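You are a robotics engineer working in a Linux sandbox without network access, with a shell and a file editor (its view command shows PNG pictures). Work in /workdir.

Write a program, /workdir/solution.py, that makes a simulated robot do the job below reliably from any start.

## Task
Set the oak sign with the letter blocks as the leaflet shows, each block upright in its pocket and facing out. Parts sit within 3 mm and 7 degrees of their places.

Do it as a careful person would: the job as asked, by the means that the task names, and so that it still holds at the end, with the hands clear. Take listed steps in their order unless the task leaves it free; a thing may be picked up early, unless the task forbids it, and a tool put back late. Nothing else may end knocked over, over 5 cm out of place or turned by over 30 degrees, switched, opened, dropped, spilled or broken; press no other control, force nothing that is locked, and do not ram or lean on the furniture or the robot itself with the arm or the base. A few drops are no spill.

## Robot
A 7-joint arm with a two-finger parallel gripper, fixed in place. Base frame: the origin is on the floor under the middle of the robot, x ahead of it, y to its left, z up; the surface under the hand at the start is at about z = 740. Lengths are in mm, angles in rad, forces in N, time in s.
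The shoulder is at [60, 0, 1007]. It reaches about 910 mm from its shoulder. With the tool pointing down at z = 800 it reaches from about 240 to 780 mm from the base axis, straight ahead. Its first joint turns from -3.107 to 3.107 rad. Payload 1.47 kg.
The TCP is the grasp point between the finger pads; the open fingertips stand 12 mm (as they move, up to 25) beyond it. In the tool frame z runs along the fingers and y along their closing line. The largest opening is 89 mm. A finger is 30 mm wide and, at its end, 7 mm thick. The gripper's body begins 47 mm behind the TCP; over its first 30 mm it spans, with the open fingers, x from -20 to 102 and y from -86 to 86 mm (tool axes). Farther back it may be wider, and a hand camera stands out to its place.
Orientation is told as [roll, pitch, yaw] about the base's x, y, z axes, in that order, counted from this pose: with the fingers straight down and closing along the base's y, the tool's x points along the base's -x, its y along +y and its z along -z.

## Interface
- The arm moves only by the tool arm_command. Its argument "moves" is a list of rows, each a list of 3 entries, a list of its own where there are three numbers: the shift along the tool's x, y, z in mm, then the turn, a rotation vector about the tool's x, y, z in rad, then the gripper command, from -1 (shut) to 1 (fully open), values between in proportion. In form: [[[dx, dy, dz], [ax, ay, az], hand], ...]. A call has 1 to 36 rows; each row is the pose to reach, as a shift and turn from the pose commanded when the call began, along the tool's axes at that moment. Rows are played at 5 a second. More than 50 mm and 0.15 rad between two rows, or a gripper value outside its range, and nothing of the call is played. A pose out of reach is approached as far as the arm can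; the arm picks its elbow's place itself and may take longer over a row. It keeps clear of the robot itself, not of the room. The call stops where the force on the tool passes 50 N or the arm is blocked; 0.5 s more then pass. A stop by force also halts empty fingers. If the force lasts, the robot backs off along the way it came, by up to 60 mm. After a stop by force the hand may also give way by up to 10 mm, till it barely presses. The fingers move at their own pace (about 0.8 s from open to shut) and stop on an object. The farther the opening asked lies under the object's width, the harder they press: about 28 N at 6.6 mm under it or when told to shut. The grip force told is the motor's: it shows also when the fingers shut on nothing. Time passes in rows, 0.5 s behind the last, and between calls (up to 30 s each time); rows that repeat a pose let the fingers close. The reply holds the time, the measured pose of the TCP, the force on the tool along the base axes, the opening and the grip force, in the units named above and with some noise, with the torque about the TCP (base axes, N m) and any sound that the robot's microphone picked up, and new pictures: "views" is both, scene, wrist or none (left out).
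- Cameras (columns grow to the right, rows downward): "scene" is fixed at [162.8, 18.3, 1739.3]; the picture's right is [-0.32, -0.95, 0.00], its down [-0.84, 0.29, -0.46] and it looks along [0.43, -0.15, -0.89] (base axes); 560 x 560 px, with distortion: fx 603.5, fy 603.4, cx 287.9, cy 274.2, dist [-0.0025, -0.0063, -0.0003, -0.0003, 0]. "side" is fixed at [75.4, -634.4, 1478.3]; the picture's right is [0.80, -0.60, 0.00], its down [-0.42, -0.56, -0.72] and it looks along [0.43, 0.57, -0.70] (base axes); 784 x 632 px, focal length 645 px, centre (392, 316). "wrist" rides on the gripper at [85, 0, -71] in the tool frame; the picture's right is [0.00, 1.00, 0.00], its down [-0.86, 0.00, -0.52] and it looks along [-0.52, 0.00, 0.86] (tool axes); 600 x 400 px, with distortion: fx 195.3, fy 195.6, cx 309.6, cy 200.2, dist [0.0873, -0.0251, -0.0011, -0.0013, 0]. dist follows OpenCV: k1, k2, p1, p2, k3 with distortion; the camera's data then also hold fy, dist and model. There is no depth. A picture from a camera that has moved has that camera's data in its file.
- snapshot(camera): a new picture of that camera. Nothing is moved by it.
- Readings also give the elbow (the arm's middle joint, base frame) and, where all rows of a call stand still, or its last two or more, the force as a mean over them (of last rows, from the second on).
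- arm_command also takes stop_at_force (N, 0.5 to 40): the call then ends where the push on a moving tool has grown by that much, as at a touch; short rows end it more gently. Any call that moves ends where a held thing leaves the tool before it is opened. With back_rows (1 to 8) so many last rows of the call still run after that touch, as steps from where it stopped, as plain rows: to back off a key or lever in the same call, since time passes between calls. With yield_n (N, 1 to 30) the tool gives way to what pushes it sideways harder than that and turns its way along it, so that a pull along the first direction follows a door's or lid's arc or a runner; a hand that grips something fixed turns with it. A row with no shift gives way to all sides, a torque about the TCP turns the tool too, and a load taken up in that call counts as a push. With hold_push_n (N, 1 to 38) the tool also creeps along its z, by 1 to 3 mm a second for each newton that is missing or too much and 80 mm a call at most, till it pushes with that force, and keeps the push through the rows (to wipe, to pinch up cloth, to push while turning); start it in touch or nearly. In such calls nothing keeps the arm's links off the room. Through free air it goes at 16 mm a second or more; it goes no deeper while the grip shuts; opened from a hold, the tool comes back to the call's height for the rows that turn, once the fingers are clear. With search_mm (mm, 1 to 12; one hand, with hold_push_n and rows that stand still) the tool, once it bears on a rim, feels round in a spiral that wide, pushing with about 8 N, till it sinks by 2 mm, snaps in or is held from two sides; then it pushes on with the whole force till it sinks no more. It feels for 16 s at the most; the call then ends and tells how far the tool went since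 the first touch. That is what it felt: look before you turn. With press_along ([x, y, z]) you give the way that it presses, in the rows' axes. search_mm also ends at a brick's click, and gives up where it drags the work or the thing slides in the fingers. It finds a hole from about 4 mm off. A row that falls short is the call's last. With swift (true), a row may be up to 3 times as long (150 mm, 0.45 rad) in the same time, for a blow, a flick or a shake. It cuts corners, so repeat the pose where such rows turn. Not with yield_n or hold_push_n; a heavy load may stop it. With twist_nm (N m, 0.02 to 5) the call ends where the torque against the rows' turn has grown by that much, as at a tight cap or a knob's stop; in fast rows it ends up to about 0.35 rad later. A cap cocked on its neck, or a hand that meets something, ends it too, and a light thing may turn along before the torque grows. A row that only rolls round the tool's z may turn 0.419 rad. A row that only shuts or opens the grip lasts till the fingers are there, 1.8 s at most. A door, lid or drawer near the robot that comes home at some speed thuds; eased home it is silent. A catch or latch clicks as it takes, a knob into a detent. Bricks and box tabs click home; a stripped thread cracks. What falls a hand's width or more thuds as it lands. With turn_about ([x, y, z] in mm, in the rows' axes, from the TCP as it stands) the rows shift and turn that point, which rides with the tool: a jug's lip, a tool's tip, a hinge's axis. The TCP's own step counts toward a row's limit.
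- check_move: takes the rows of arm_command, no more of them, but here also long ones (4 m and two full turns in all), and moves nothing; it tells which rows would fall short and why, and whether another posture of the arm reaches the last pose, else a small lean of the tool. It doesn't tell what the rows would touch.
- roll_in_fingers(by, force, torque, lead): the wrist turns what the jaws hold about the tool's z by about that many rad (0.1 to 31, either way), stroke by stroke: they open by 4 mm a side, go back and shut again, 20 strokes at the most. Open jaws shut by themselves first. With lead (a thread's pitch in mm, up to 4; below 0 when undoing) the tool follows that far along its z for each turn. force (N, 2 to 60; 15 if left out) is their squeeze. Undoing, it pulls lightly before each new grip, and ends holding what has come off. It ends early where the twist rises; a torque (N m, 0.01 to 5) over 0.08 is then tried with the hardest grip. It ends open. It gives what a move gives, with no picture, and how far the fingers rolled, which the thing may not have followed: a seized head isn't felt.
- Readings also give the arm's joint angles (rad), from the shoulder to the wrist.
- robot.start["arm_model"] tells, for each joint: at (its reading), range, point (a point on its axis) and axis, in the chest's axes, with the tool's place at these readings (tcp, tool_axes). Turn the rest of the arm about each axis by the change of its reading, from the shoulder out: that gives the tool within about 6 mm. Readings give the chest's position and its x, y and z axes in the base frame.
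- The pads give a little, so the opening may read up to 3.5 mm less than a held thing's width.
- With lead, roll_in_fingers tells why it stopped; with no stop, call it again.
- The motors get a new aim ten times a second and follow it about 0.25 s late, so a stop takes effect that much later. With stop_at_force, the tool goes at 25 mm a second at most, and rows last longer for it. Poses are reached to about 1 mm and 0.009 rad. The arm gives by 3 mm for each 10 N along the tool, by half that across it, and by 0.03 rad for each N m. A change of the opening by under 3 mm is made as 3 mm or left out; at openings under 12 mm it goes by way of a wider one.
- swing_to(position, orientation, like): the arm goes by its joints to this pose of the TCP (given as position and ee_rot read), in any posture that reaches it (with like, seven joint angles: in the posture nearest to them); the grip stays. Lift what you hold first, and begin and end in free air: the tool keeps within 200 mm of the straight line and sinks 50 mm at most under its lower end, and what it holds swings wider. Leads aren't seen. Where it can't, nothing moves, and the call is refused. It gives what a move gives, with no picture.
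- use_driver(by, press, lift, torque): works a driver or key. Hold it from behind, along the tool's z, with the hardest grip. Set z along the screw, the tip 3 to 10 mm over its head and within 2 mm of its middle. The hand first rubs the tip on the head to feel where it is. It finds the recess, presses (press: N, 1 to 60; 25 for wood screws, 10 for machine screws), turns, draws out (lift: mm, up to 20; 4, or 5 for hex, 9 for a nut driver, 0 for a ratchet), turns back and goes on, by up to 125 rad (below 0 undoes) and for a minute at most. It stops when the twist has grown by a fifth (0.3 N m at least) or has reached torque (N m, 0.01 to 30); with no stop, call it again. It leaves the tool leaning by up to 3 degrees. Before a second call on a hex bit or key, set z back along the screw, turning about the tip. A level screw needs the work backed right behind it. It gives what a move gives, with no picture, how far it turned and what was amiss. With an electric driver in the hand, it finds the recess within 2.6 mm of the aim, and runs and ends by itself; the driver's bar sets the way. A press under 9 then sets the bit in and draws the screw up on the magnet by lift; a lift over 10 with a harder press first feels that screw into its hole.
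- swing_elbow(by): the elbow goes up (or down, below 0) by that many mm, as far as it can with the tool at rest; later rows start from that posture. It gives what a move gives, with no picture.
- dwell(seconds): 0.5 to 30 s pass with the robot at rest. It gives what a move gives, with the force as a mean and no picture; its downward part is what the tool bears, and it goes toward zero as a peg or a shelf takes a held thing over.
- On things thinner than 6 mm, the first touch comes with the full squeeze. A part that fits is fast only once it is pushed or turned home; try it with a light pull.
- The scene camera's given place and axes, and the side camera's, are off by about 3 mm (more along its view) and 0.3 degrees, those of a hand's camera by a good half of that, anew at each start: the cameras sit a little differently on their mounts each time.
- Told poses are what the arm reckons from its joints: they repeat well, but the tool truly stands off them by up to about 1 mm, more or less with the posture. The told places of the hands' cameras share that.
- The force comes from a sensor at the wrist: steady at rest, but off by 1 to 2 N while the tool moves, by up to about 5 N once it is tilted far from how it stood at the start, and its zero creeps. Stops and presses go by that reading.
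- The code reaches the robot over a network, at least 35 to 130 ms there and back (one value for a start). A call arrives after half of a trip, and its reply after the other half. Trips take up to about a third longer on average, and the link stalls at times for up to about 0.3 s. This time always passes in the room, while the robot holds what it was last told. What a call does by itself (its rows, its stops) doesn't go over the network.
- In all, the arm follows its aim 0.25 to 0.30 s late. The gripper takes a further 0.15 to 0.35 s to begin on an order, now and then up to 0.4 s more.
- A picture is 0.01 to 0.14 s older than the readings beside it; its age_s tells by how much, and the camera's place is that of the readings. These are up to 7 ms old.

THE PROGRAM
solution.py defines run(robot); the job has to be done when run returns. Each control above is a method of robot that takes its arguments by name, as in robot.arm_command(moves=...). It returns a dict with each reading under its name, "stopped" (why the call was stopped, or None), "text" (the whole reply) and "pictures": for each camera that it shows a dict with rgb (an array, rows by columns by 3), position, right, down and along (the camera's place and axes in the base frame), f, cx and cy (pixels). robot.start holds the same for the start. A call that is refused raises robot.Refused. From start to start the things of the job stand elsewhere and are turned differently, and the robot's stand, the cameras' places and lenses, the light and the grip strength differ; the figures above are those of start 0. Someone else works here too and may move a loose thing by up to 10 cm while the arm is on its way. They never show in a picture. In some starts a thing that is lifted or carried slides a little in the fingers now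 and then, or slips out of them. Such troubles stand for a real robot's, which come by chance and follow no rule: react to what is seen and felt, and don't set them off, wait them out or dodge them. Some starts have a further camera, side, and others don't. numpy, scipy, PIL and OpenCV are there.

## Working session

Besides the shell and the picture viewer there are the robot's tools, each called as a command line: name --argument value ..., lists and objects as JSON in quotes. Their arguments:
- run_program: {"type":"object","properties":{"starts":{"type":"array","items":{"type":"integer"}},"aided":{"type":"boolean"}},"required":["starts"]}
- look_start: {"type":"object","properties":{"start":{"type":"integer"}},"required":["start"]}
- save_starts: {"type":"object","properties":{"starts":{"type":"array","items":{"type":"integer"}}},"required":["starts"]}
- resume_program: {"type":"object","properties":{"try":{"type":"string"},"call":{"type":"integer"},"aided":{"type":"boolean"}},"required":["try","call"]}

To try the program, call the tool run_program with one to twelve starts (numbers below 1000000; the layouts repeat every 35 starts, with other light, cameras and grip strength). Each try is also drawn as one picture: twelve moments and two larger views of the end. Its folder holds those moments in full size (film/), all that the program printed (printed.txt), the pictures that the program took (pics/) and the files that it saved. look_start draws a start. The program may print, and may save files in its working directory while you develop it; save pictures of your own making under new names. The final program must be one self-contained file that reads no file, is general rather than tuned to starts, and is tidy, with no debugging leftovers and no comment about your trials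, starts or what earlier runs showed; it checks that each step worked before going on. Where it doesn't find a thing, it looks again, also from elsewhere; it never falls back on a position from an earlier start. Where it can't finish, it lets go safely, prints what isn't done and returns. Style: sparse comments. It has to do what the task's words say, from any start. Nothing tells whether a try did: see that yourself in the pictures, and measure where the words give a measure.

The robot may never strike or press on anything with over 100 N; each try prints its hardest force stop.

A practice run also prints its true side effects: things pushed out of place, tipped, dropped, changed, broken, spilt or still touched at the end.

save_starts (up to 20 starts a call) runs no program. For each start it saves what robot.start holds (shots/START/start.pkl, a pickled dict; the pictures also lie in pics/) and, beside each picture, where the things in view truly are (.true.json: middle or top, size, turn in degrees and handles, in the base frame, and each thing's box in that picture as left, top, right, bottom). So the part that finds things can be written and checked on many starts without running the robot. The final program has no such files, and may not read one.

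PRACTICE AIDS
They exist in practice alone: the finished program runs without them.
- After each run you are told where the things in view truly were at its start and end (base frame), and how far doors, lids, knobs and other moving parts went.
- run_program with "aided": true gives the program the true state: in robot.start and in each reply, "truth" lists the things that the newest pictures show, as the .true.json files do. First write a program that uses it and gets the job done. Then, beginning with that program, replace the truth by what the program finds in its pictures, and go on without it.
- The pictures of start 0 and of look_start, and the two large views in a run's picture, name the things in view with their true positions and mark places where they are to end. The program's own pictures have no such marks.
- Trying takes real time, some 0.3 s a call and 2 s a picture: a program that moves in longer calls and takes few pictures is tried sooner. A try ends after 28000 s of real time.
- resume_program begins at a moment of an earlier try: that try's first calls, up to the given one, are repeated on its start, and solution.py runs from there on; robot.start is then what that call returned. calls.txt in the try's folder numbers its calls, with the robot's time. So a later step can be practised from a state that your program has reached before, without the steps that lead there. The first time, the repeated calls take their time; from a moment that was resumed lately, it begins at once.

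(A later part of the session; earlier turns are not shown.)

```bash
cd /workdir && cat src/f_arm.py src/g_plan.py
```

```text
# ---------------------------------------------------------------- moving

class Surprise(Exception):
    """Things are not as they were believed to be."""


class Arm:
    ROWS_PER_CALL = 24

    def __init__(self, robot):
        self.robot = robot
        self.chain = Chain(robot.start)
        self.reading = robot.start
        self.aim = self.pose
        self.asked_opening = FULL_OPENING

    @property
    def pose(self):
        return tool_pose(self.reading)

    @property
    def joints(self):
        return np.array(self.reading['joint angles'])

    @property
    def opening(self):
        return float(np.clip(self.reading['grip_width'], 0, FULL_OPENING))

    def play(self, poses, **options):
        """Goes through the poses, one to a row. Returns why it stopped early, if it did."""
        grip = 2 * float(self.asked_opening) / FULL_OPENING - 1
        for first in range(0, len(poses), self.ROWS_PER_CALL):
            part = poses[first:first + self.ROWS_PER_CALL]
            steps = [step_between(self.aim, pose).tolist() for pose in part]
            self.reading = self.robot.arm_command(moves=[[s[:3], s[3:], grip] for s in steps], **options)
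            self.aim = self.pose if self.reading['stopped'] or 'hold_push_n' in options else part[-1]
            if self.reading['stopped']:
                break
        return self.reading['stopped']

    def follow(self, corners, mm=35.0, **options):
        poses = []
        for a, b in zip([self.aim] + list(corners), corners):
            poses += line(a, b, mm)
        return self.play(poses, **options)

    def set_opening(self, opening):
        self.asked_opening = opening
        self.play([self.aim])

    def swing(self, pose):
        """Goes by the joints to the elbow-up posture of a pose; False if it can't."""
        angles = Rotation.from_matrix(pose[:3, :3] @ TOOL_DOWN).as_euler('xyz')
        try:
            self.reading = self.robot.swing_to(position=pose[:3, 3].tolist(), orientation=angles.tolist(),
                                               like=self.chain.solve(pose)[0][0].tolist())
        except self.robot.Refused:
            return False
        self.aim = self.pose if self.reading['stopped'] else pose
        return not self.reading['stopped']


# ---------------------------------------------------------------- planning

Grasp = namedtuple('Grasp', 'tool width opening cost')  # tool: the tool's pose in the block's frame

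HOVER = 50.0
CARRY = 62.0
TUCKED = np.array([-0.2, 0, 1.8, 0, 1.3])  # joints 2 to 6 with the hand drawn in and up
RELEASE_GAP = 8.0
TILTS = np.radians(np.arange(-70, 71, 10))
SQUARE = [(0, 0)]
SWUNG = [(swing, 0) for swing in (-0.45, -0.3, -0.15, 0.15, 0.3, 0.45)]
LEANT = list(itertools.product((-0.3, 0, 0.3), (-0.35, -0.18, 0.18, 0.35)))


class Block:
    def __init__(self, pose):
        self.pose = pose
        self.matches = None  # how well its glyph matches each tile, once read
        self.back_seen = False
        self.examined = False  # nothing more is to be seen of it where it stands
        self.pocket = None
        self.moves = 0

    @property
    def box(self):
        return self.pose, BLOCK


def raised(poses, by):
    return shift(z=by) @ poses


def hover_for(tools):
    """Poses above and behind grasps, from which the fingers slide straight on to the block."""
    tools = np.array(tools)
    way, closing = Z - 0.7 * tools[..., :3, 2], tools[..., :3, 1]
    tools[..., :3, 3] += HOVER * unit(way - closing * (way * closing).sum(-1, keepdims=True))
    return tools


def squared(tool):
    """A tool pose in a block's frame, after the fingers have turned the block square and centred it."""
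    closing = tool[:3, 1]
    axis = np.abs(closing).argmax()
    square = np.eye(3)[axis] * np.sign(closing[axis])
    tool = turn(unit(np.cross(closing, square)) * np.arccos(min(closing @ square, 1))) @ tool
    tool[axis, 3] = 0
    return tool


def grasps_of(pose):
    """Ways to take a block squarely by two opposite faces, with the fingertips above its lowest point."""
    pad = np.array([[x, 0, -z] for x in np.linspace(-14, 14, 15) for z in np.linspace(1, 29, 15)])
    floor, found = pose[2, 3] - half_height(pose) + 3.5, []
    for axis, sense in itertools.product(range(3), (1, -1)):
        if abs(pose[2, axis]) > 0.75:
            continue
        closing = pose[:3, axis] * sense
        down = unit(closing * closing[2] - Z)
        square = frame(pose[:3, 3], np.cross(closing, down), down)
        (length, _, top), width = np.abs(square[:3, :3].T @ pose[:3, :3]) @ BLOCK, 2 * BLOCK[axis]
        offsets = (0,) if abs(pose[2, 2]) > 0.99 else (0, length - 11, 11 - length)
        for tilt, offset, sink, depth in itertools.product(TILTS, offsets, (0, 9, 17), (18, 12, 6, 0)):
            if abs(tilt) < 0.2 and sink != 9:
                continue
            tips = square @ shift(offset, 0, sink - top) @ turn(Y * tilt) @ shift(z=depth)
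            excess = floor - apply(tips, [15 * X, -15 * X])[:, 2].min()
            tips = inv(pose) @ raised(tips, max(excess, 0))
            cover = (np.abs(apply(tips, pad)) < BLOCK).all(1).mean()
            if cover > 0.22 and excess < 7:
                cost = 2 * (1 - cover) + abs(tilt) + abs(closing[2]) + 0.01 * abs(offset)
                found.append(Grasp(tips @ shift(z=-fingertip(width)), width, width + 14, cost))
    return found


def slanted(pose, grasps, slants):
    """Grasps that are swung round the vertical and leant over, so that the closing fingers turn the block."""
    found = []
    for grasp, (swing, lean) in itertools.product(grasps, slants):
        if grasp.width < 20 or (abs(swing) < 0.2 and not lean):
            pads, up = shift(*apply(grasp.tool, 12 * Z)), pose[2, :3]
            tool = pads @ turn(up * swing) @ turn(np.cross(up, grasp.tool[:3, 1]) * lean) @ inv(pads) @ grasp.tool
            found.append(Grasp(tool, grasp.width, grasp.opening + 30 * abs(swing) + 25 * abs(lean),
                               grasp.cost + 3 * abs(swing) + 5 * abs(lean)))
    return found


def viewpoints(target, azimuths, elevations, distances, pitches=(-0.35, 0.0, 0.3)):
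    """Tool poses from which the wrist camera has a point in view."""
    mounts = [turn(Z * roll) @ turn(X * pitch) @ inv(CAMERA_IN_TOOL)
              for roll in np.arange(8) * np.pi / 4 for pitch in pitches]
    cameras = []
    for azimuth, elevation, distance in itertools.product(azimuths, elevations, distances):
        out = (turn(Z * azimuth) @ turn(-Y * elevation))[:3, 0]
        cameras.append(frame(target + distance * out, np.cross(Z, out), -out))
    tools = (np.array(cameras)[:, None] @ np.array(mounts)).reshape(-1, 4, 4)
    return tools[tools[:, 2, 2] < -0.3]


class World:
    """What is known of the things on the table, and which moves are free among them."""

    def __init__(self, chain):
        self.chain = chain
        self.sign = self.leaflet = self.wall = self.table_cells = None
        self.table = TABLE_Z
        self.blocks = []

    def seated(self):
        return [block for block in self.blocks if block.pocket is not None]

    def empty_pockets(self):
        return sorted(set(range(len(POCKETS))) - {block.pocket for block in self.seated()})

    def move_sign(self, pose):
        self.sign = pose
        for block in self.seated():
            block.pose = pose @ seat(block.pocket)

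    def block_boxes(self, but=None):
        return [block.box for block in self.blocks if block is not but]

    def solid(self, but=None):
        return placed(self.sign, OAK) + placed(self.leaflet, LEAFLET) + placed(self.wall, WALL) + self.block_boxes(but)

    def dark(self, but=None):
        return placed(self.sign, PLATE) + placed(self.leaflet, LEAFLET) + self.block_boxes(but)

    def table_box(self, extra=0.0):
        return span((-2e3, 2e3), (-2e3, 2e3), (0, self.table + extra))

    def obstacles(self, but=None):
        return (placed(self.sign, OAK + PLATE) + grown(placed(self.leaflet, LEAFLET), 3) + grown(placed(self.wall, WALL), 8)
                + [self.table_box()] + self.block_boxes(but))

    def reachable_cells(self):
        return (self.table_cells & (np.linalg.norm((GROUND - self.chain.shoulder)[..., :2], axis=-1) < 950)
                & (apply(inv(self.wall), GROUND)[..., 1] < -10))

    def on_table(self, pose):
        return np.abs(pose[2, :3]).max() > 0.998 and abs(pose[2, 3] - half_height(pose) - self.table) < 4

    def room(self, tools, parts, boxes, least):
        """For each tool pose, the gap that it leaves (-inf if too small or out of reach) and its joints."""
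        tools = np.asarray(tools).reshape(-1, 4, 4)
        gaps, joints = clearance(tools, parts, boxes), np.zeros((len(tools), 7))
        free = gaps >= least
        if free.any():
            joints[free], reached = self.chain.solve(tools[free])
            free[free] = reached & (np.abs(joints[free, 6]) < 2.75) & (self.chain.clearance(joints[free], boxes) > 8)
        return np.where(free, gaps, -np.inf), joints

    def free_grasps(self, block, slants=SQUARE):
        grasps, boxes, free = slanted(block.pose, grasps_of(block.pose), slants), self.obstacles(block), []
        for width, opening in sorted({(g.width, g.opening) for g in grasps}):
            group = [g for g in grasps if (g.width, g.opening) == (width, opening)]
            tools = block.pose @ np.array([g.tool for g in group])
            parts, hovers = hand(opening) + hand_front(width), hover_for(tools)
            gaps, low = self.room(tools, parts, boxes, 2.5)
            above, high = self.room(hovers, parts, boxes, 4)
            gaps = np.minimum(gaps, clearance((tools + hovers) / 2, parts, boxes))
            ok = (gaps >= 2.5) & (above > 0) & (np.abs(low - high).max(1) < 0.8)
            free += [g._replace(cost=g.cost + 0.15 * max(7 - gap, 0)) for g, gap, good in zip(group, gaps, ok) if good]
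        return sorted(free, key=lambda g: g.cost)

    def sign_top(self):
        return max([self.table + 75] + [b.pose[2, 3] + BLOCK[2] for b in self.seated()])

    def over_pocket(self, pocket):
        goal = self.sign @ seat(pocket)
        return raised(goal, self.sign_top() + 16 + BLOCK[2] - goal[2, 3])

    def beside_pocket(self, pocket, block, grasp):
        """A tool pose that shows the pocket, and the held block against a light ground."""
        tool = self.over_pocket(pocket) @ grasp.tool
        out, back = self.sign[:3, 1] * np.sign(POCKETS[pocket][1, 3]), -unit(tool[:3, 0] * [1, 1, 0])
        tools = [shift(*a * out + b * back) @ tool for a in (42, -35, 0) for b in (35, 0)]
        gaps = self.room(tools, hand(grasp.width) + [(inv(grasp.tool), BLOCK)], self.obstacles(block), 10)[0]
        return tools[np.argmax(gaps > 0)] if gaps.max() > 0 else tool

    def plan_setting(self, block, grasps, pockets):
        """The best grasp and pocket with which a block goes straight into the sign, or None."""
        options = [(g, p) for g in grasps for p in pockets if abs(g.tool[1, 1]) > 0.995 and g.tool[2, 2] < -0.92]
        if not options:
            return None
        boxes, parts = self.obstacles(block), hand(2 * BLOCK[1] + RELEASE_GAP) + hand_front(2 * BLOCK[1])
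        gaps = self.room([self.sign @ seat(p) @ g.tool for g, p in options], parts, boxes, 2)[0]
        above, joints = self.room([self.over_pocket(p) @ g.tool for g, p in options], parts, boxes, 5)
        twist = np.abs(joints[:, 6] - self.chain.solve([block.pose @ g.tool for g, _ in options])[0][:, 6])
        costs = np.array([g.cost for g, _ in options]) + 0.15 * np.maximum(5 - np.minimum(gaps, above), 0) + 0.02 * twist
        return options[costs.argmin()] if np.isfinite(costs.min()) else None

    def parking_spots(self, block):
        """Places on the table, best first: roomy, far from its edge, within easy reach and not far to go."""
        inside = ndimage.distance_transform_edt(self.table_cells) * CELL
        points, inside = GROUND[inside > 70][::7] + (self.table + 20) * Z, inside[inside > 70][::7]
        room = box_distance(points, self.solid(block))
        reach = np.linalg.norm((points - self.chain.shoulder)[:, :2], axis=1)
        costs = (4 * np.maximum(115 - room, 0) + 2 * np.maximum(150 - inside, 0)
                 + 2 * np.maximum(np.abs(reach - 500) - 60, 0) + 0.2 * np.linalg.norm(points - block.pose[:3, 3], axis=1))
        costs[room < 45] = np.inf
        for _ in range(5):
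            if np.isfinite(costs).any():
                spot = points[costs.argmin()]
                costs[np.linalg.norm(points - spot, axis=1) < 90] = np.inf
                yield spot

    def plan_parking(self, block, grasps, anyhow=False):
        """A grasp and a pose on the bare table that bring a block nearer to standing upright within easy reach."""
        stages = [FLIPS[:1] if block.matches is not None else FLIPS[:2]]
        if anyhow or block.pose[2, 2] < 0.5 or not self.on_table(block.pose):
            stages += [[rest, rest.T] for rest in RESTING[1:]] + [FLIPS[1:2]]
        boxes, spots = self.obstacles(block), list(self.parking_spots(block))
        for rests in stages:
            ways = {}
            for grasp, rest in itertools.product(grasps, rests):
                rest = raised(rest, self.table + half_height(rest))
                tool = rest @ squared(grasp.tool)
                key = tuple(np.round(np.r_[grasp.tool[:3, :3], rest[:3, :3]], 2).ravel() + 0)
                if len(ways) < 24 and key not in ways and tool[2, 2] < -0.3 \
                        and clearance([tool], hand(grasp.width), [self.table_box()])[0] > 2.5:
                    ways[key] = grasp, rest, tool
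            for spot in spots if ways else ():
                outward = np.arctan2(spot[1], spot[0] - self.chain.shoulder[0])
                places = [shift(*spot[:2]) @ turn(Z * (outward + yaw)) for yaw in np.arange(16) * np.pi / 8]
                held, goals, tools = zip(*[(g, at @ rest, at @ tool) for g, rest, tool in ways.values() for at in places])
                goals, tools = np.array(goals), np.array(tools)
                parts = hand(max(g.width for g in held) + 14)
                gaps, joints = self.room(tools, parts, boxes, 2.5)
                for above in (hover_for(tools), raised(tools, CARRY)):
                    gaps = np.minimum(gaps, self.room(above, parts, boxes, 5)[0])
                travel = np.abs(joints - self.chain.solve([block.pose @ g.tool for g in held])[0]).max(1)
                from_robot = turn(-Z * outward) @ goals
                awkward = (np.abs(from_robot[:, 1, 1]) > 0.85) + 0.6 * from_robot[:, 0, 2]  # edge on, or top away
                costs = (np.array([g.cost for g in held]) + 0.15 * np.maximum(7 - gaps, 0)
                         + 0.1 * travel + 1.5 * (1 + tools[:, 2, 2]) ** 2 + awkward)
                if np.isfinite(costs.min()):
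                    return held[costs.argmin()], goals[costs.argmin()]
        return None

    def best_viewpoint(self, tools, costs, points, start, subject):
        """The cheapest tool pose with a free way to it from which nothing hides the points, or None."""
        parts = hand(FULL_OPENING) + hand_front(0)
        gaps, joints = self.room(tools, parts, self.obstacles() + self.headroom(), 10)
        travel = np.abs(joints - self.chain.solve(start)[0]).max(1)
        costs = costs + 0.05 * travel + 0.3 * tools[:, 2, 2] + 0.01 * np.maximum(20 - gaps, 0)
        for tool in tools[np.argsort(costs)[:np.isfinite(costs).sum()]]:
            boxes = self.solid(subject) + grown(placed(tool, hand_front(FULL_OPENING)), 4)
            if not ray_hits((tool @ CAMERA_IN_TOOL)[:3, 3], points, boxes).any() and self.route(start, tool, parts, None):
                return tool
        return None

    def headroom(self):
        """Space kept free in case a block has been put somewhere else."""
        return [self.table_box(2 * BLOCK[2])]

    def route(self, start, goal, parts, but):
        """Tool poses that rise from start and cross to a place above the goal, no higher than they need."""
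        boxes = self.obstacles(but)
        near_sign = placed(self.sign, [span((-235, 235), (-160, 160), (0, self.sign_top() - self.table))])
        tight = min(clearance([start, goal], parts, boxes).min() - 1, 3)
        for tuck, level, pull in itertools.product((0, 0.5, 1), (0, 105, 120, 135, 150, 170, 200, 250, 330), (0, 0.2, 0.5, 1)):
            ends = [self.lifted(pose, level, pull) for pose in (start, goal)]
            (first, last), reached = self.chain.solve(ends)
            if not reached.all():
                continue
            count = int(max(np.abs(last - first).max() / 0.09, apart(*ends)[0] / 28, 24 * tuck)) + 2
            joints = np.linspace(first, last, count)
            joints[:, 1:6] += tuck * np.sin(np.linspace(0, np.pi, count))[:, None] * (TUCKED - joints[:, 1:6])
            across = [ends[0], *self.chain.forward(joints)[0][1:-1], ends[1]]
            if (clearance(across, parts, boxes + self.headroom() + near_sign).min() > 9
                    and self.chain.clearance(joints, boxes).min() > 7
                    and clearance(line(start, ends[0], 10) + line(goal, ends[1], 10), parts, boxes).min() > tight):
                return across
        return None

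    def lifted(self, tool, level, pull):
        """A tool pose raised to a level over the table, and drawn in meanwhile if it is far out."""
        out = (tool[:3, 3] - self.chain.shoulder) * [1, 1, 0]
        way = Z - pull * unit(out) * (np.linalg.norm(out) > 550)
        return shift(*max(self.table + level - tool[2, 3], 0) * way) @ tool
```

```bash
cd /workdir && cat src/h_job.py src/z_dev.py; cat mk.sh ed.py lg.py chk.py
```

```text
# ---------------------------------------------------------------- looking

# Survey poses: azimuth from the middle of the work, distance from the shoulder, height and outward tilt.
SURVEY = [(-0.65, 420, 340, 0.6), (-0.5, 600, 340, 0.3), (-0.2, 340, 340, 0.3), (0.0, 480, 340, 0.85),
          (0.2, 340, 340, 0.3), (0.5, 600, 340, 0.3), (0.65, 420, 340, 0.6)]
WIDER_SURVEY = [(1.2, 500, 340, 0.5), (0.9, 620, 340, 0.7), (0.35, 560, 360, 0.9), (0.0, 600, 340, 0.3),
                (-0.35, 560, 360, 0.9), (-0.9, 620, 340, 0.7), (-1.2, 500, 340, 0.5)]
SURVEY_OPENING = 15.0
SURE_RATING = 0.75
GOOD_MATCH = 0.9


class Scout:
    """Carries the wrist camera about and keeps the world up to date."""

    def __init__(self, robot):
        self.robot = robot
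        self.arm = Arm(robot)
        self.world = World(self.arm.chain)
        self.mount = np.eye(4)
        self.glyphs = None
        self.held = self.grasp = None
        scene = robot.start['pictures']['scene']
        eye, along = np.array(scene['position']), np.array(scene['along'])
        middle = eye + along * (TABLE_Z - eye[2]) / along[2] - self.arm.chain.shoulder
        self.azimuth = np.arctan2(middle[1], middle[0])

    def check(self, stopped=None):
        if self.held and (self.arm.opening < self.grasp.width - 6 or 'left the tool' in (stopped or '')):
            self.world.blocks.remove(self.held)
            self.held = None
            raise Surprise('a block slipped out of the fingers')
        if stopped:
            raise Surprise(stopped)

    def travel(self, goal, opening=None):
        arm = self.arm
        load = [(inv(self.grasp.tool), BLOCK)] if self.held else []
        across = self.world.route(arm.aim, goal, load + hand_front(arm.opening) + hand(opening or arm.opening), self.held)
        if across is None:
            raise Surprise('no free way')
        self.check(arm.follow(across[:1], 25))
        arm.asked_opening = opening or arm.asked_opening
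        self.check(arm.follow(across[1:]))
        arm.swing(across[-1])
        self.check(arm.reading['stopped'])
        self.check(arm.follow([goal, goal], 25))

    def rise(self):
        """Lifts the hand clear of everything on the table."""
        arm, world = self.arm, self.world
        if arm.aim[2, 3] < world.table + 110:
            arm.follow([hover_for(arm.aim)], 15)
        if world.wall is None:
            arm.follow([world.lifted(arm.aim, 300, 0.4)])

    def look(self):
        if self.held:
            self.held.pose = self.arm.pose @ inv(self.grasp.tool)
        picture = self.robot.snapshot(camera='wrist')['pictures']['wrist']
        return View(picture, placed(self.arm.pose, hand_front(self.arm.opening)), self.mount)

    def look_from(self, tools, costs, points, subject=None):
        """A view of the points from the best of some tool poses; None if none is free."""
        tool = self.world.best_viewpoint(tools, costs, points, self.arm.aim, subject)
        if tool is None:
            return None
        self.travel(tool, FULL_OPENING)
        return self.look()

    def look_around(self, target, distance):
        views = []
        for azimuth in self.azimuth + np.radians([140, 60, -60, -140]):
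            tools = viewpoints(target, azimuth + np.array([0, -0.4, 0.4]), (0.95, 1.15, 1.35), (distance, 1.3 * distance))
            wanted = target + distance * (turn(Z * azimuth) @ turn(-Y * 0.95))[:3, 0]
            costs = np.linalg.norm((tools @ CAMERA_IN_TOOL)[:, :3, 3] - wanted, axis=1) / 200
            views.append(self.look_from(tools, costs, np.zeros((0, 3))))
        return [view for view in views if view]

    def sweep(self, stations):
        poses = [shift(*self.arm.chain.shoulder[:2]) @ turn(Z * (self.azimuth + azimuth))
                 @ shift(out, 0, self.world.table + height) @ turn(-Y * tilt) @ turn(X * np.pi)
                 for azimuth, out, height, tilt in stations]
        if apart(self.arm.aim, poses[-1])[0] < apart(self.arm.aim, poses[0])[0]:
            poses.reverse()
        self.rise()
        if self.world.wall is None:
            self.arm.set_opening(SURVEY_OPENING)
            return [self.look() for pose in poses if self.arm.swing(pose)]
        views = []
        for pose, gap in zip(poses, self.world.room(poses, hand(FULL_OPENING), self.world.obstacles(), 15)[0]):
            if gap > 0:
                self.travel(pose, SURVEY_OPENING)
                views.append(self.look())
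        return views

    def survey(self):
        """Finds the sign, the leaflet and the blocks, looking from more places while any is missing."""
        world, views = self.world, []
        for stations in (SURVEY, WIDER_SURVEY):
            views += self.sweep(stations)
            if not self.locate_furniture(views):
                continue
            if self.glyphs is None:
                views += self.look_around(apply(world.sign, 50 * Z), 150)
                self.calibrate(views)
                self.read_leaflet()
            doubtful = self.locate_blocks(views)
            for place in [pose[:3, 3] for pose in doubtful[:2]] + [apply(world.sign, 50 * Z)]:
                if len(world.blocks) < len(POCKETS):
                    views += self.look_around(place, 180)
                    doubtful = self.locate_blocks(views)
            if stations is WIDER_SURVEY:
                world.blocks += [Block(pose) for pose in doubtful[:max(len(POCKETS) - len(world.blocks), 0)]]
            if stations is WIDER_SURVEY or len(world.blocks) >= len(POCKETS):
                return
        raise Surprise('the sign or the leaflet was not found')

    def locate_furniture(self, views):
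        world = self.world
        sign = find_sign(views, world.table, [(seat(block.pocket), BLOCK) for block in world.seated()])
        leaflet = None if sign is None else find_leaflet(views, sign)
        if sign is None or (leaflet is None and world.leaflet is None):
            return False
        world.move_sign(sign)
        world.leaflet = world.leaflet if leaflet is None else leaflet
        world.table_cells = find_table(views, sign, world.leaflet)
        world.wall = find_wall(world.table_cells, world.leaflet)
        return True

    def calibrate(self, views):
        """Finds how the wrist camera sits on its mount, from views all round the sign."""
        world = self.world
        fit = Fit(views, world.sign, sign_edges([], []), (15, 15, 1.5, 0, 0, 0.2), (8, 5, 3, 3, 2, 2, 2), mount=self.mount)
        if fit.support < 0.5:
            raise Surprise('the views of the sign disagree')
        self.mount, world.sign, world.table = fit.mount, fit.pose, fit.pose[2, 3]

    def read_leaflet(self):
        world = self.world
        sheet = world.leaflet @ SHEET
        middle = apply(sheet, 145 * Z)
        corners = apply(sheet, [[x, -15, z] for x in (-180, -90, 0, 90, 180) for z in (55, 240)])
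        tools = viewpoints(middle, heading(sheet) - np.pi / 2 + np.array([0, -0.3, 0.3]), (0.5, 0.7, 0.9),
                           (250, 300, 360), (-0.35, -0.2))
        sight = middle - (tools @ CAMERA_IN_TOOL)[:, :3, 3]
        costs = np.linalg.norm(sight, axis=1) / 200 - 2 * unit(sight) @ sheet[:3, 1] + np.abs(tools[:, 2, 1])
        view = self.look_from(tools, costs, corners)
        fit = view and Fit([view], world.leaflet, leaflet_edges, (8, 8, 5, 0, 0, 0.1), (6, 4, 3, 2), tolerance=1.5)
        if not view or fit.support < 0.6:
            raise Surprise('the leaflet could not be read')
        world.leaflet, self.glyphs = fit.pose, read_tiles(view, fit.pose)

    def locate_blocks(self, views):
        """Keeps the known blocks that are still in their places and adds others. Returns doubtful finds."""
        world = self.world
        world.blocks = [block for block in world.blocks if self.confirm(block, views)]
        found = find_blocks(views, world.reachable_cells(), world.table, world.solid(), world.dark())
        world.blocks += [Block(pose) for rating, pose in found if rating >= SURE_RATING]
        return [pose for rating, pose in found if rating < SURE_RATING]

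    def confirm(self, block, views, shifted=False):
        """Whether the views show a block where it is believed to be, or if shifted, near there. Refines its pose."""
        world = self.world
        solid = world.solid(block)
        edges, flat = block_edges(solid, world.dark(block)), world.on_table(block.pose) or block.pocket is not None
        fit = Fit(views, block.pose, edges, (1.5, 1.5, 0.7, 0, 0, 0.03) if flat else (1, 1, 1, 0.04, 0.04, 0.04),
                  (4, 3, 2, 2), tolerance=1.3)
        if shifted and flat and fit.support < 0.8:
            wide = Fit(views, block.pose, edges, ON_TABLE, (12, 8, 6, 4, 3, 2), tolerance=1.3)
            fit = wide if wide.support > fit.support + 0.15 and wide.samples > 30 else fit
        if darkness(views, fit.pose, solid)[0] < 0.5 or (fit.samples > 15 and fit.support < 0.55):
            return False
        if block.pocket is None:
            block.pose = fit.pose
        return apart(block.pose, fit.pose)[0] < 3

    def recheck(self, block, view):
        if not self.confirm(block, [view], shifted=True):
            self.world.blocks.remove(block)
            raise Surprise('a block is not where it was')

    def read(self, block):
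        """Looks at a block's faces to read its glyph and learn its front and top."""
        block.examined = True
        sides = [np.eye(4)] if block.back_seen else [np.eye(4), FLIPS[2]]
        for side in sorted(sides, key=lambda flip: (block.pose @ flip)[:3, 1] @ (self.arm.aim - block.pose)[:3, 3]):
            view = self.look_at_face(block, block.pose @ side)
            if view:
                self.recheck(block, view)
                matches = read_face(view, block.pose @ side, self.glyphs)
                if matches is None:
                    block.pose, block.examined, block.back_seen = block.pose @ side @ FLIPS[2], block.back_seen, True
                elif matches.max() > GOOD_MATCH - 0.05 * block.moves:
                    way_up = matches.max(1).argmax()
                    block.pose, block.matches = block.pose @ side @ FLIPS[way_up], matches[way_up]
                return

    def look_at_face(self, block, side):
        face = face_of(side)
        tools = viewpoints(face[:3, 3], heading(side) + np.arange(12) * np.pi / 6, (0.6, 0.85, 1.1), (135, 170, 220))
        sight = face[:3, 3] - (tools @ CAMERA_IN_TOOL)[:, :3, 3]
        sharpness = 195 * (sight @ face[:3, 1]) / (sight ** 2).sum(1)
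        good = sharpness > 0.6
        return self.look_from(tools[good], -sharpness[good], raster(face, (15, 20), 10).reshape(-1, 3), block)


# ---------------------------------------------------------------- the job

MOST_STEPS = 80
MOST_SURVEYS = 12
MOST_MOVES = 6  # of one block


class Job(Scout):
    def pick(self, block, grasp):
        arm = self.arm
        block.moves += 1
        self.travel(hover_for(block.pose @ grasp.tool), grasp.opening)
        self.recheck(block, self.look())
        tool = block.pose @ grasp.tool
        self.check(arm.follow([hover_for(tool), tool], 10, stop_at_force=5))
        self.recheck(block, self.look())
        arm.set_opening(0)
        if not grasp.width - 4 < arm.opening < grasp.opening - 10:
            arm.set_opening(grasp.opening)
            raise Surprise('the fingers missed a block')
        self.held, self.grasp = block, grasp._replace(tool=squared(inv(block.pose) @ arm.pose))
        self.check(arm.follow([raised(arm.aim, 6), hover_for(arm.aim)], 15))

    def release(self, gap):
        self.held.pose, self.held = self.arm.pose @ inv(self.grasp.tool), None
        self.arm.set_opening(self.grasp.width + gap)
        self.check(self.arm.follow([hover_for(self.arm.aim)], 12))

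    def measure_hold(self, view):
        """Updates the grasp from a view of the held block. Returns how far its corners have slid."""
        block, world = self.held, self.world
        fit = Fit([view], block.pose, block_edges(world.solid(block), world.dark(block)), (2, 0.5, 2, 0, 0.08, 0),
                  (10, 6, 4, 3, 2), axes=self.arm.pose)
        moved = (apply(fit.pose, CORNERS * BLOCK) - apply(block.pose, CORNERS * BLOCK)) @ self.arm.pose[:3, :3]
        return np.linalg.norm(moved[:, ::2], axis=1).max()

    def park(self, goal):
        block, arm = self.held, self.arm
        self.travel(raised(goal @ self.grasp.tool, CARRY))
        self.measure_hold(self.look())
        arm.follow([raised(goal @ self.grasp.tool, lift) for lift in (30, -12)], 5, stop_at_force=4)
        self.check()
        self.release(14)
        block.pose, block.examined = shift(*(block.pose - goal)[:2, 3]) @ goal, False
        self.recheck(block, self.look())

    def set_in(self, pocket):
        """Puts the held block into a pocket, or keeps hold of it if it won't go in."""
        block, arm, world = self.held, self.arm, self.world
        self.travel(world.beside_pocket(pocket, block, self.grasp))
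        view = self.look()
        self.measure_hold(view)
        fit = Fit([view], world.sign, sign_edges(world.block_boxes(), []), (2, 2, 0.7, 0, 0, 0.01), (5, 3, 2, 2), tolerance=1.3)
        if fit.support < 0.5:
            raise Surprise('the sign is not where it was')
        world.move_sign(fit.pose)
        tool = fit.pose @ seat(pocket) @ self.grasp.tool
        arm.follow([raised(tool, arm.aim[2, 3] - tool[2, 3]), raised(tool, POCKET_DEPTH + 3)], 10, stop_at_force=4) \
            or arm.follow([raised(tool, -4)], 2, stop_at_force=4)
        self.check()
        if 3 < arm.pose[2, 3] - tool[2, 3] < POCKET_DEPTH + 4:
            arm.play([arm.aim] * 3, hold_push_n=9, search_mm=3, press_along=(-arm.aim[2, :3]).tolist())
            self.check()
        if arm.pose[2, 3] - tool[2, 3] > 3:
            self.check(arm.follow([raised(arm.aim, 40)], 10))
            return
        self.release(RELEASE_GAP)
        block.pose, block.pocket = world.sign @ seat(pocket), pocket
        self.recheck(block, self.look())

    def pockets_for(self, block):
        """The empty pockets that show a block's glyph."""
        if block.matches is None:
            return []
        return [i for i in self.world.empty_pockets() if block.matches[i] > block.matches.max() - 0.025]

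    def move_on(self, block, slants):
        """Takes a block into the sign, or else to a better place. False if there is no way to."""
        world = self.world
        grasps = world.free_grasps(block, slants)
        plan = world.plan_setting(block, grasps, self.pockets_for(block))
        if plan:
            self.pick(block, plan[0])
            self.set_in(plan[1])
            return True
        plan = world.plan_parking(block, grasps)
        if plan:
            self.pick(block, plan[0])
            self.park(plan[1])
        return bool(plan)

    def put_down(self):
        self.held.pose = self.arm.pose @ inv(self.grasp.tool)
        plan = self.world.plan_parking(self.held, [self.grasp], anyhow=True)
        if not plan:
            raise Surprise('no room to put a block down')
        self.park(plan[1])

    def advance(self):
        """Reads or moves one block, the front row's first. False if nothing more can be done."""
        loose = sorted((b for b in self.world.blocks if b.pocket is None and b.moves < MOST_MOVES),
                       key=lambda b: apart(b.pose, self.arm.aim)[0])
        unread = [block for block in loose if block.matches is None]
        for block in unread:
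            if not block.examined:
                self.read(block)
                return True
        wanted = sorted((b for b in loose if self.pockets_for(b)), key=lambda b: self.pockets_for(b)[0])
        front = [block for block in wanted if self.pockets_for(block)[0] < ROWS[0]]
        if len(wanted) >= len(self.world.empty_pockets()):
            unread = []
        return any(self.move_on(block, slants)
                   for slants in (SQUARE, SWUNG, LEANT) for block in front + unread + wanted[len(front):])

    def work(self):
        """Goes on until a fresh survey finds nothing more to do."""
        surveys, stale, fresh = 0, True, False
        for _ in range(MOST_STEPS):
            try:
                if self.held:
                    self.put_down()
                elif stale and surveys < MOST_SURVEYS:
                    surveys += 1
                    self.survey()
                    stale, fresh = False, True
                elif not stale and self.advance():
                    fresh = False
                elif stale or fresh:
                    return
                else:
                    stale = True
            except (Surprise, self.robot.Refused) as surprise:
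                print('Looking again:', surprise)
                stale = True


def run(robot):
    job = Job(robot)
    job.work()
    print('Empty:', job.world.empty_pockets())


# ================================================================ DEV ONLY
import pickle as _pk, time as _time, traceback as _tb, sys as _sys
_LOG = []; _TXT = open('log.txt', 'w'); _J = []; _truth = {}


def P(*a):
    j = _J[0] if _J else None
    s = ' '.join(np.array2string(x, precision=2, suppress_small=True, max_line_width=200) if isinstance(x, np.ndarray) else ('%.2f' % x if isinstance(x, (float, np.floating)) else str(x)) for x in a)
    _TXT.write('%4.0f c%d %s\n' % (j.arm.reading['t'] if j else 0, _Spy.n, s)); _TXT.flush()


def _pp(pose):
    return '(%.1f %.1f %.1f y%.1f z%.2f)' % (*pose[:3, 3], np.degrees(heading(pose)), pose[2, 2])


def _err(pose, name='block'):
    c = [t for t in _truth.get('now', []) if name in t['name']]
    if not c:
        return ''
    t = min(c, key=lambda t: np.linalg.norm(t['centre'] - pose[:3, 3]))
    return 'ERR %s %.0f t%s' % ((pose[:3, 3] - t['centre']).round(1), (np.degrees(heading(pose)) - t['yaw'] + 180) % 360 - 180, t['tilt'])


class _Spy:
    n = 0

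    def __init__(self, robot):
        self._r = robot; self.start = robot.start; self.Refused = robot.Refused

    def __getattr__(self, name):
        def call(**k):
            _Spy.n += 1
            if _Spy.n > 900: raise RuntimeError('too many calls')
            try:
                r = getattr(self._r, name)(**k)
            except self._r.Refused as e:
                P('REFUSED', name, str(e)[:200]); raise
            if r.get('truth'):
                _truth['now'] = r['truth']
            if r.get('stopped'):
                P('  stopped', name, r['stopped'][:70], np.array(r['ft_force']))
            if name == 'snapshot':
                _truth['pic'] = r['pictures'][k['camera']]
            elif 'position' in r:
                for l in r['text'].split('\n'):
                    if any(w in l for w in ('sound', 'thud', 'click', 'short', 'search', 'felt', 'left the')):
                        P('  text', l[:250])
            return r
        return call


def _wrap(cls, name, before=None, after=None):
    f = getattr(cls, name)

    def g(*a, **k):
        if before: before(*a, **k)
        r = f(*a, **k)
        if after: after(r, *a, **k)
        return r
    setattr(cls, name, g)


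def _snap(v, j):
    w = j.world
    pic = dict(_truth['pic']); pic['rgb'] = cv2.imencode('.png', np.asarray(pic['rgb']))[1]
    v.index = len(_LOG)
    _LOG.append(dict(tag=_sys._getframe(2).f_code.co_name, pic=pic, hand=v.hand, mount=j.mount, tool=j.arm.pose, aim=j.arm.aim, opening=j.arm.opening, sign=w.sign, leaflet=w.leaflet, wall=w.wall,
                     table=w.table, blocks=[(b.pose, b.pocket, b is j.held) for b in w.blocks], grasp=j.held and tuple(j.grasp), truth=_truth.get('now'), call=_Spy.n, joints=j.arm.joints))


def _fit(r, f, views, pose, edges, play, reaches, **k):
    who = _sys._getframe(2).f_code.co_name
    if who not in ('<listcomp>', 'best_of', 'find_leaflet') and (who != 'confirm' or len(views) == 1 or f.support < 0.75):
        P('  fit', who, [getattr(v, 'index', -1) for v in views][-3:], 'sup', f.support, f.samples, step_between(pose, f.pose) * [1, 1, 1, 57.3, 57.3, 57.3], _err(f.pose, 'block' if 'block' in edges.__qualname__ else 'oak'))


_wrap(Job, '__init__', after=lambda r, j, robot: _J.append(j))
_wrap(Job, 'look', after=_snap)
_wrap(Fit, '__init__', after=_fit)
_wrap(Job, 'calibrate', after=lambda r, j, v: P('mount', step_between(np.eye(4), j.mount) * [1, 1, 1, 57.3, 57.3, 57.3], _pp(j.world.sign)))
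_wrap(Job, 'locate_blocks', after=lambda r, j, *a, **k: P('blocks', len(j.world.blocks)))
_wrap(Job, 'read', after=lambda r, j, b: P('read', b.examined, _pp(b.pose), '' if b.matches is None else '3,40EMUFFIN'[b.matches.argmax()] + ' %.2f %.2f %.2f' % tuple(np.sort(b.matches)[::-1][:3])))
_wrap(Job, 'pick', before=lambda j, b, g: P('PICK', '?' if b.matches is None else '3,40EMUFFIN'[b.matches.argmax()], _pp(b.pose), 'w', g.width, g.opening, 'cost', g.cost, 'tilt', np.degrees(np.arccos(min(1, -(b.pose @ g.tool)[2, 2]))), g.tool[:3, 3]))
_wrap(Job, 'park', before=lambda j, g: P('PARK', _pp(g)))
_wrap(Job, 'set_in', before=lambda j, p: P('SET', p), after=lambda r, j, p: P('  set done', j.held is None))
_wrap(Job, 'release', before=lambda j, g: P('  release at', _pp(j.arm.pose @ inv(j.grasp.tool)), _err(j.arm.pose @ inv(j.grasp.tool)), np.array(j.arm.reading['ft_force'])))
_wrap(Surprise, '__init__', before=lambda e, m: P('SURPRISE', m))
_wrap(Job, 'measure_hold', after=lambda r, j, v: P('  hold', r))
_wrap(Arm, 'play', after=lambda r, a, poses, **k: 'search_mm' in k and P('  SEARCH', step_between(poses[0], a.pose) * [1, 1, 1, 57.3, 57.3, 57.3]))
_wrap(Arm, 'set_opening', after=lambda r, a, o: o == 0 and (P('  closed', a.opening), _J[0].look()))
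_fb = find_blocks


def find_blocks(*a):
    r = _fb(*a); P('found', *['%.2f' % x + ('' if x > .85 and p[2, 2] > .99 else _pp(p)) for x, p in r]); return r


_run = run


def run(robot):
    t = _time.process_time()
    try:
        _run(_Spy(robot))
    except Exception:
        P(_tb.format_exc()); print(_tb.format_exc()[-600:])
    P('END cpu', _time.process_time() - t)
    _pk.dump(dict(log=_LOG, glyphs=_J[0].glyphs), open('log.pkl', 'wb'))
cd /workdir; cat src/[a-h]_*.py > k.py; cat src/[a-h]_*.py src/z_dev.py > solution.py; python -m pyflakes k.py 2>/dev/null; python -c "import k"
def sub(f,a,b,n=1):
    p='/workdir/src/'+[x for x in __import__('os').listdir('/workdir/src') if x.startswith(f+'_')][0]
    s=open(p).read(); assert s.count(a)>=1,('missing',a); assert n==0 or s.count(a)==n,('many',a); open(p,'w').write(s.replace(a,b))
def between(f,a,z,b):
    p='/workdir/src/'+[x for x in __import__('os').listdir('/workdir/src') if x.startswith(f+'_')][0]
    s=open(p).read(); i=s.index(a); j=s.index(z,i+1) if z else len(s); open(p,'w').write(s[:i]+b+s[j:])
from k import *
import pickle,glob
from tl import sheet
def rd(n,s=None):
    d=glob.glob('/workdir/runs/%03d_start%s'%(n,'*' if s is None else s))[0]
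    return pickle.load(open(d+'/log.pkl','rb'))['log']
def pic(e):
    p=dict(e['pic']); p['rgb']=cv2.imdecode(p['rgb'],1); return p
def vw(e,mount=None): return View(pic(e),e['hand'],e['mount'] if mount is None else mount)
def T(t): return shift(*t['centre'])@turn(Z*np.radians(t['yaw']))
def draw(im,v,box,c,z=1,o=(0,0)):
    at,h=box
    for a in CORNERS:
        for i in range(3):
            if a[i]<0:
                b=a.copy(); b[i]=1
                u=(v.project(apply(at,np.linspace(a,b,6)*h))-o+0.5)*z-0.5
                cv2.polylines(im,[np.rint(u*16).astype(np.int32)],False,c,1,cv2.LINE_AA,4)
def crop(e,v,p,r=50,z=4,boxes=()):
    u=np.rint(v.project(p)).astype(int)-r
    im=cv2.resize(cv2.getRectSubPix(pic(e)['rgb'],(2*r+1,2*r+1),tuple(map(float,u+r))),None,fx=z,fy=z,interpolation=cv2.INTER_CUBIC)
    for b in boxes: draw(im,v,b,(0,255,0),z,u)
    return im
def gam(im,g=0.6): return (255*(im/255.)**g).astype(np.uint8)
def wd(e):
    w=World(None); w.sign,w.leaflet,w.wall,w.table=e['sign'],e['leaflet'],e['wall'],e['table']
    for p,k,h in e['blocks']:
        b=Block(p); b.pocket=k; b.held=h; w.blocks.append(b)
    return w
np.set_printoptions(precision=2,suppress=True,linewidth=200)
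def showfit(e,v,pose,edges,reach,r=50,z=5):
    im=gam(crop(e,v,pose[:3,3],r,z)); u=np.rint(v.project(pose[:3,3])).astype(int)-r
    for s,*q in edges(v,pose):
        if len(s):
            px,n,ok=find_edges(v,s,*q,reach)
            for a,b,o in zip(v.project(s[:,0]),px,ok):
                a,b=[tuple(np.rint((p-u+.5)*z-.5).astype(int).tolist()) for p in (a,b)]
                cv2.circle(im,a,2,(0,255,0),-1)
                if o: cv2.line(im,a,b,(255,0,0),1); cv2.circle(im,b,2,(255,0,0),-1)
    return im
import sys,glob,re
n=int(sys.argv[1])
for d in sorted(glob.glob('/workdir/runs/%03d_start*'%n),key=lambda d:int(d.split('start')[1].split('_')[0])):
    t=re.sub(' +',' ',open(d+'/log.txt').read()); open(d+'/log.txt','w').write(t); L=t.split('\n')
    c=lambda w:sum(w in l for l in L)
    print('==',d.split('_',1)[1],'pick',c('PICK'),'park',c('PARK'),'search',c('SEARCH'),'notin',c('set done False'),[l for l in L if 'END' in l])
    for l in L:
        if re.search('SURPRISE|REFUSED|Error|heard|short',l) or ('found' in l and '(' in l): print('   ',l[:200])
```

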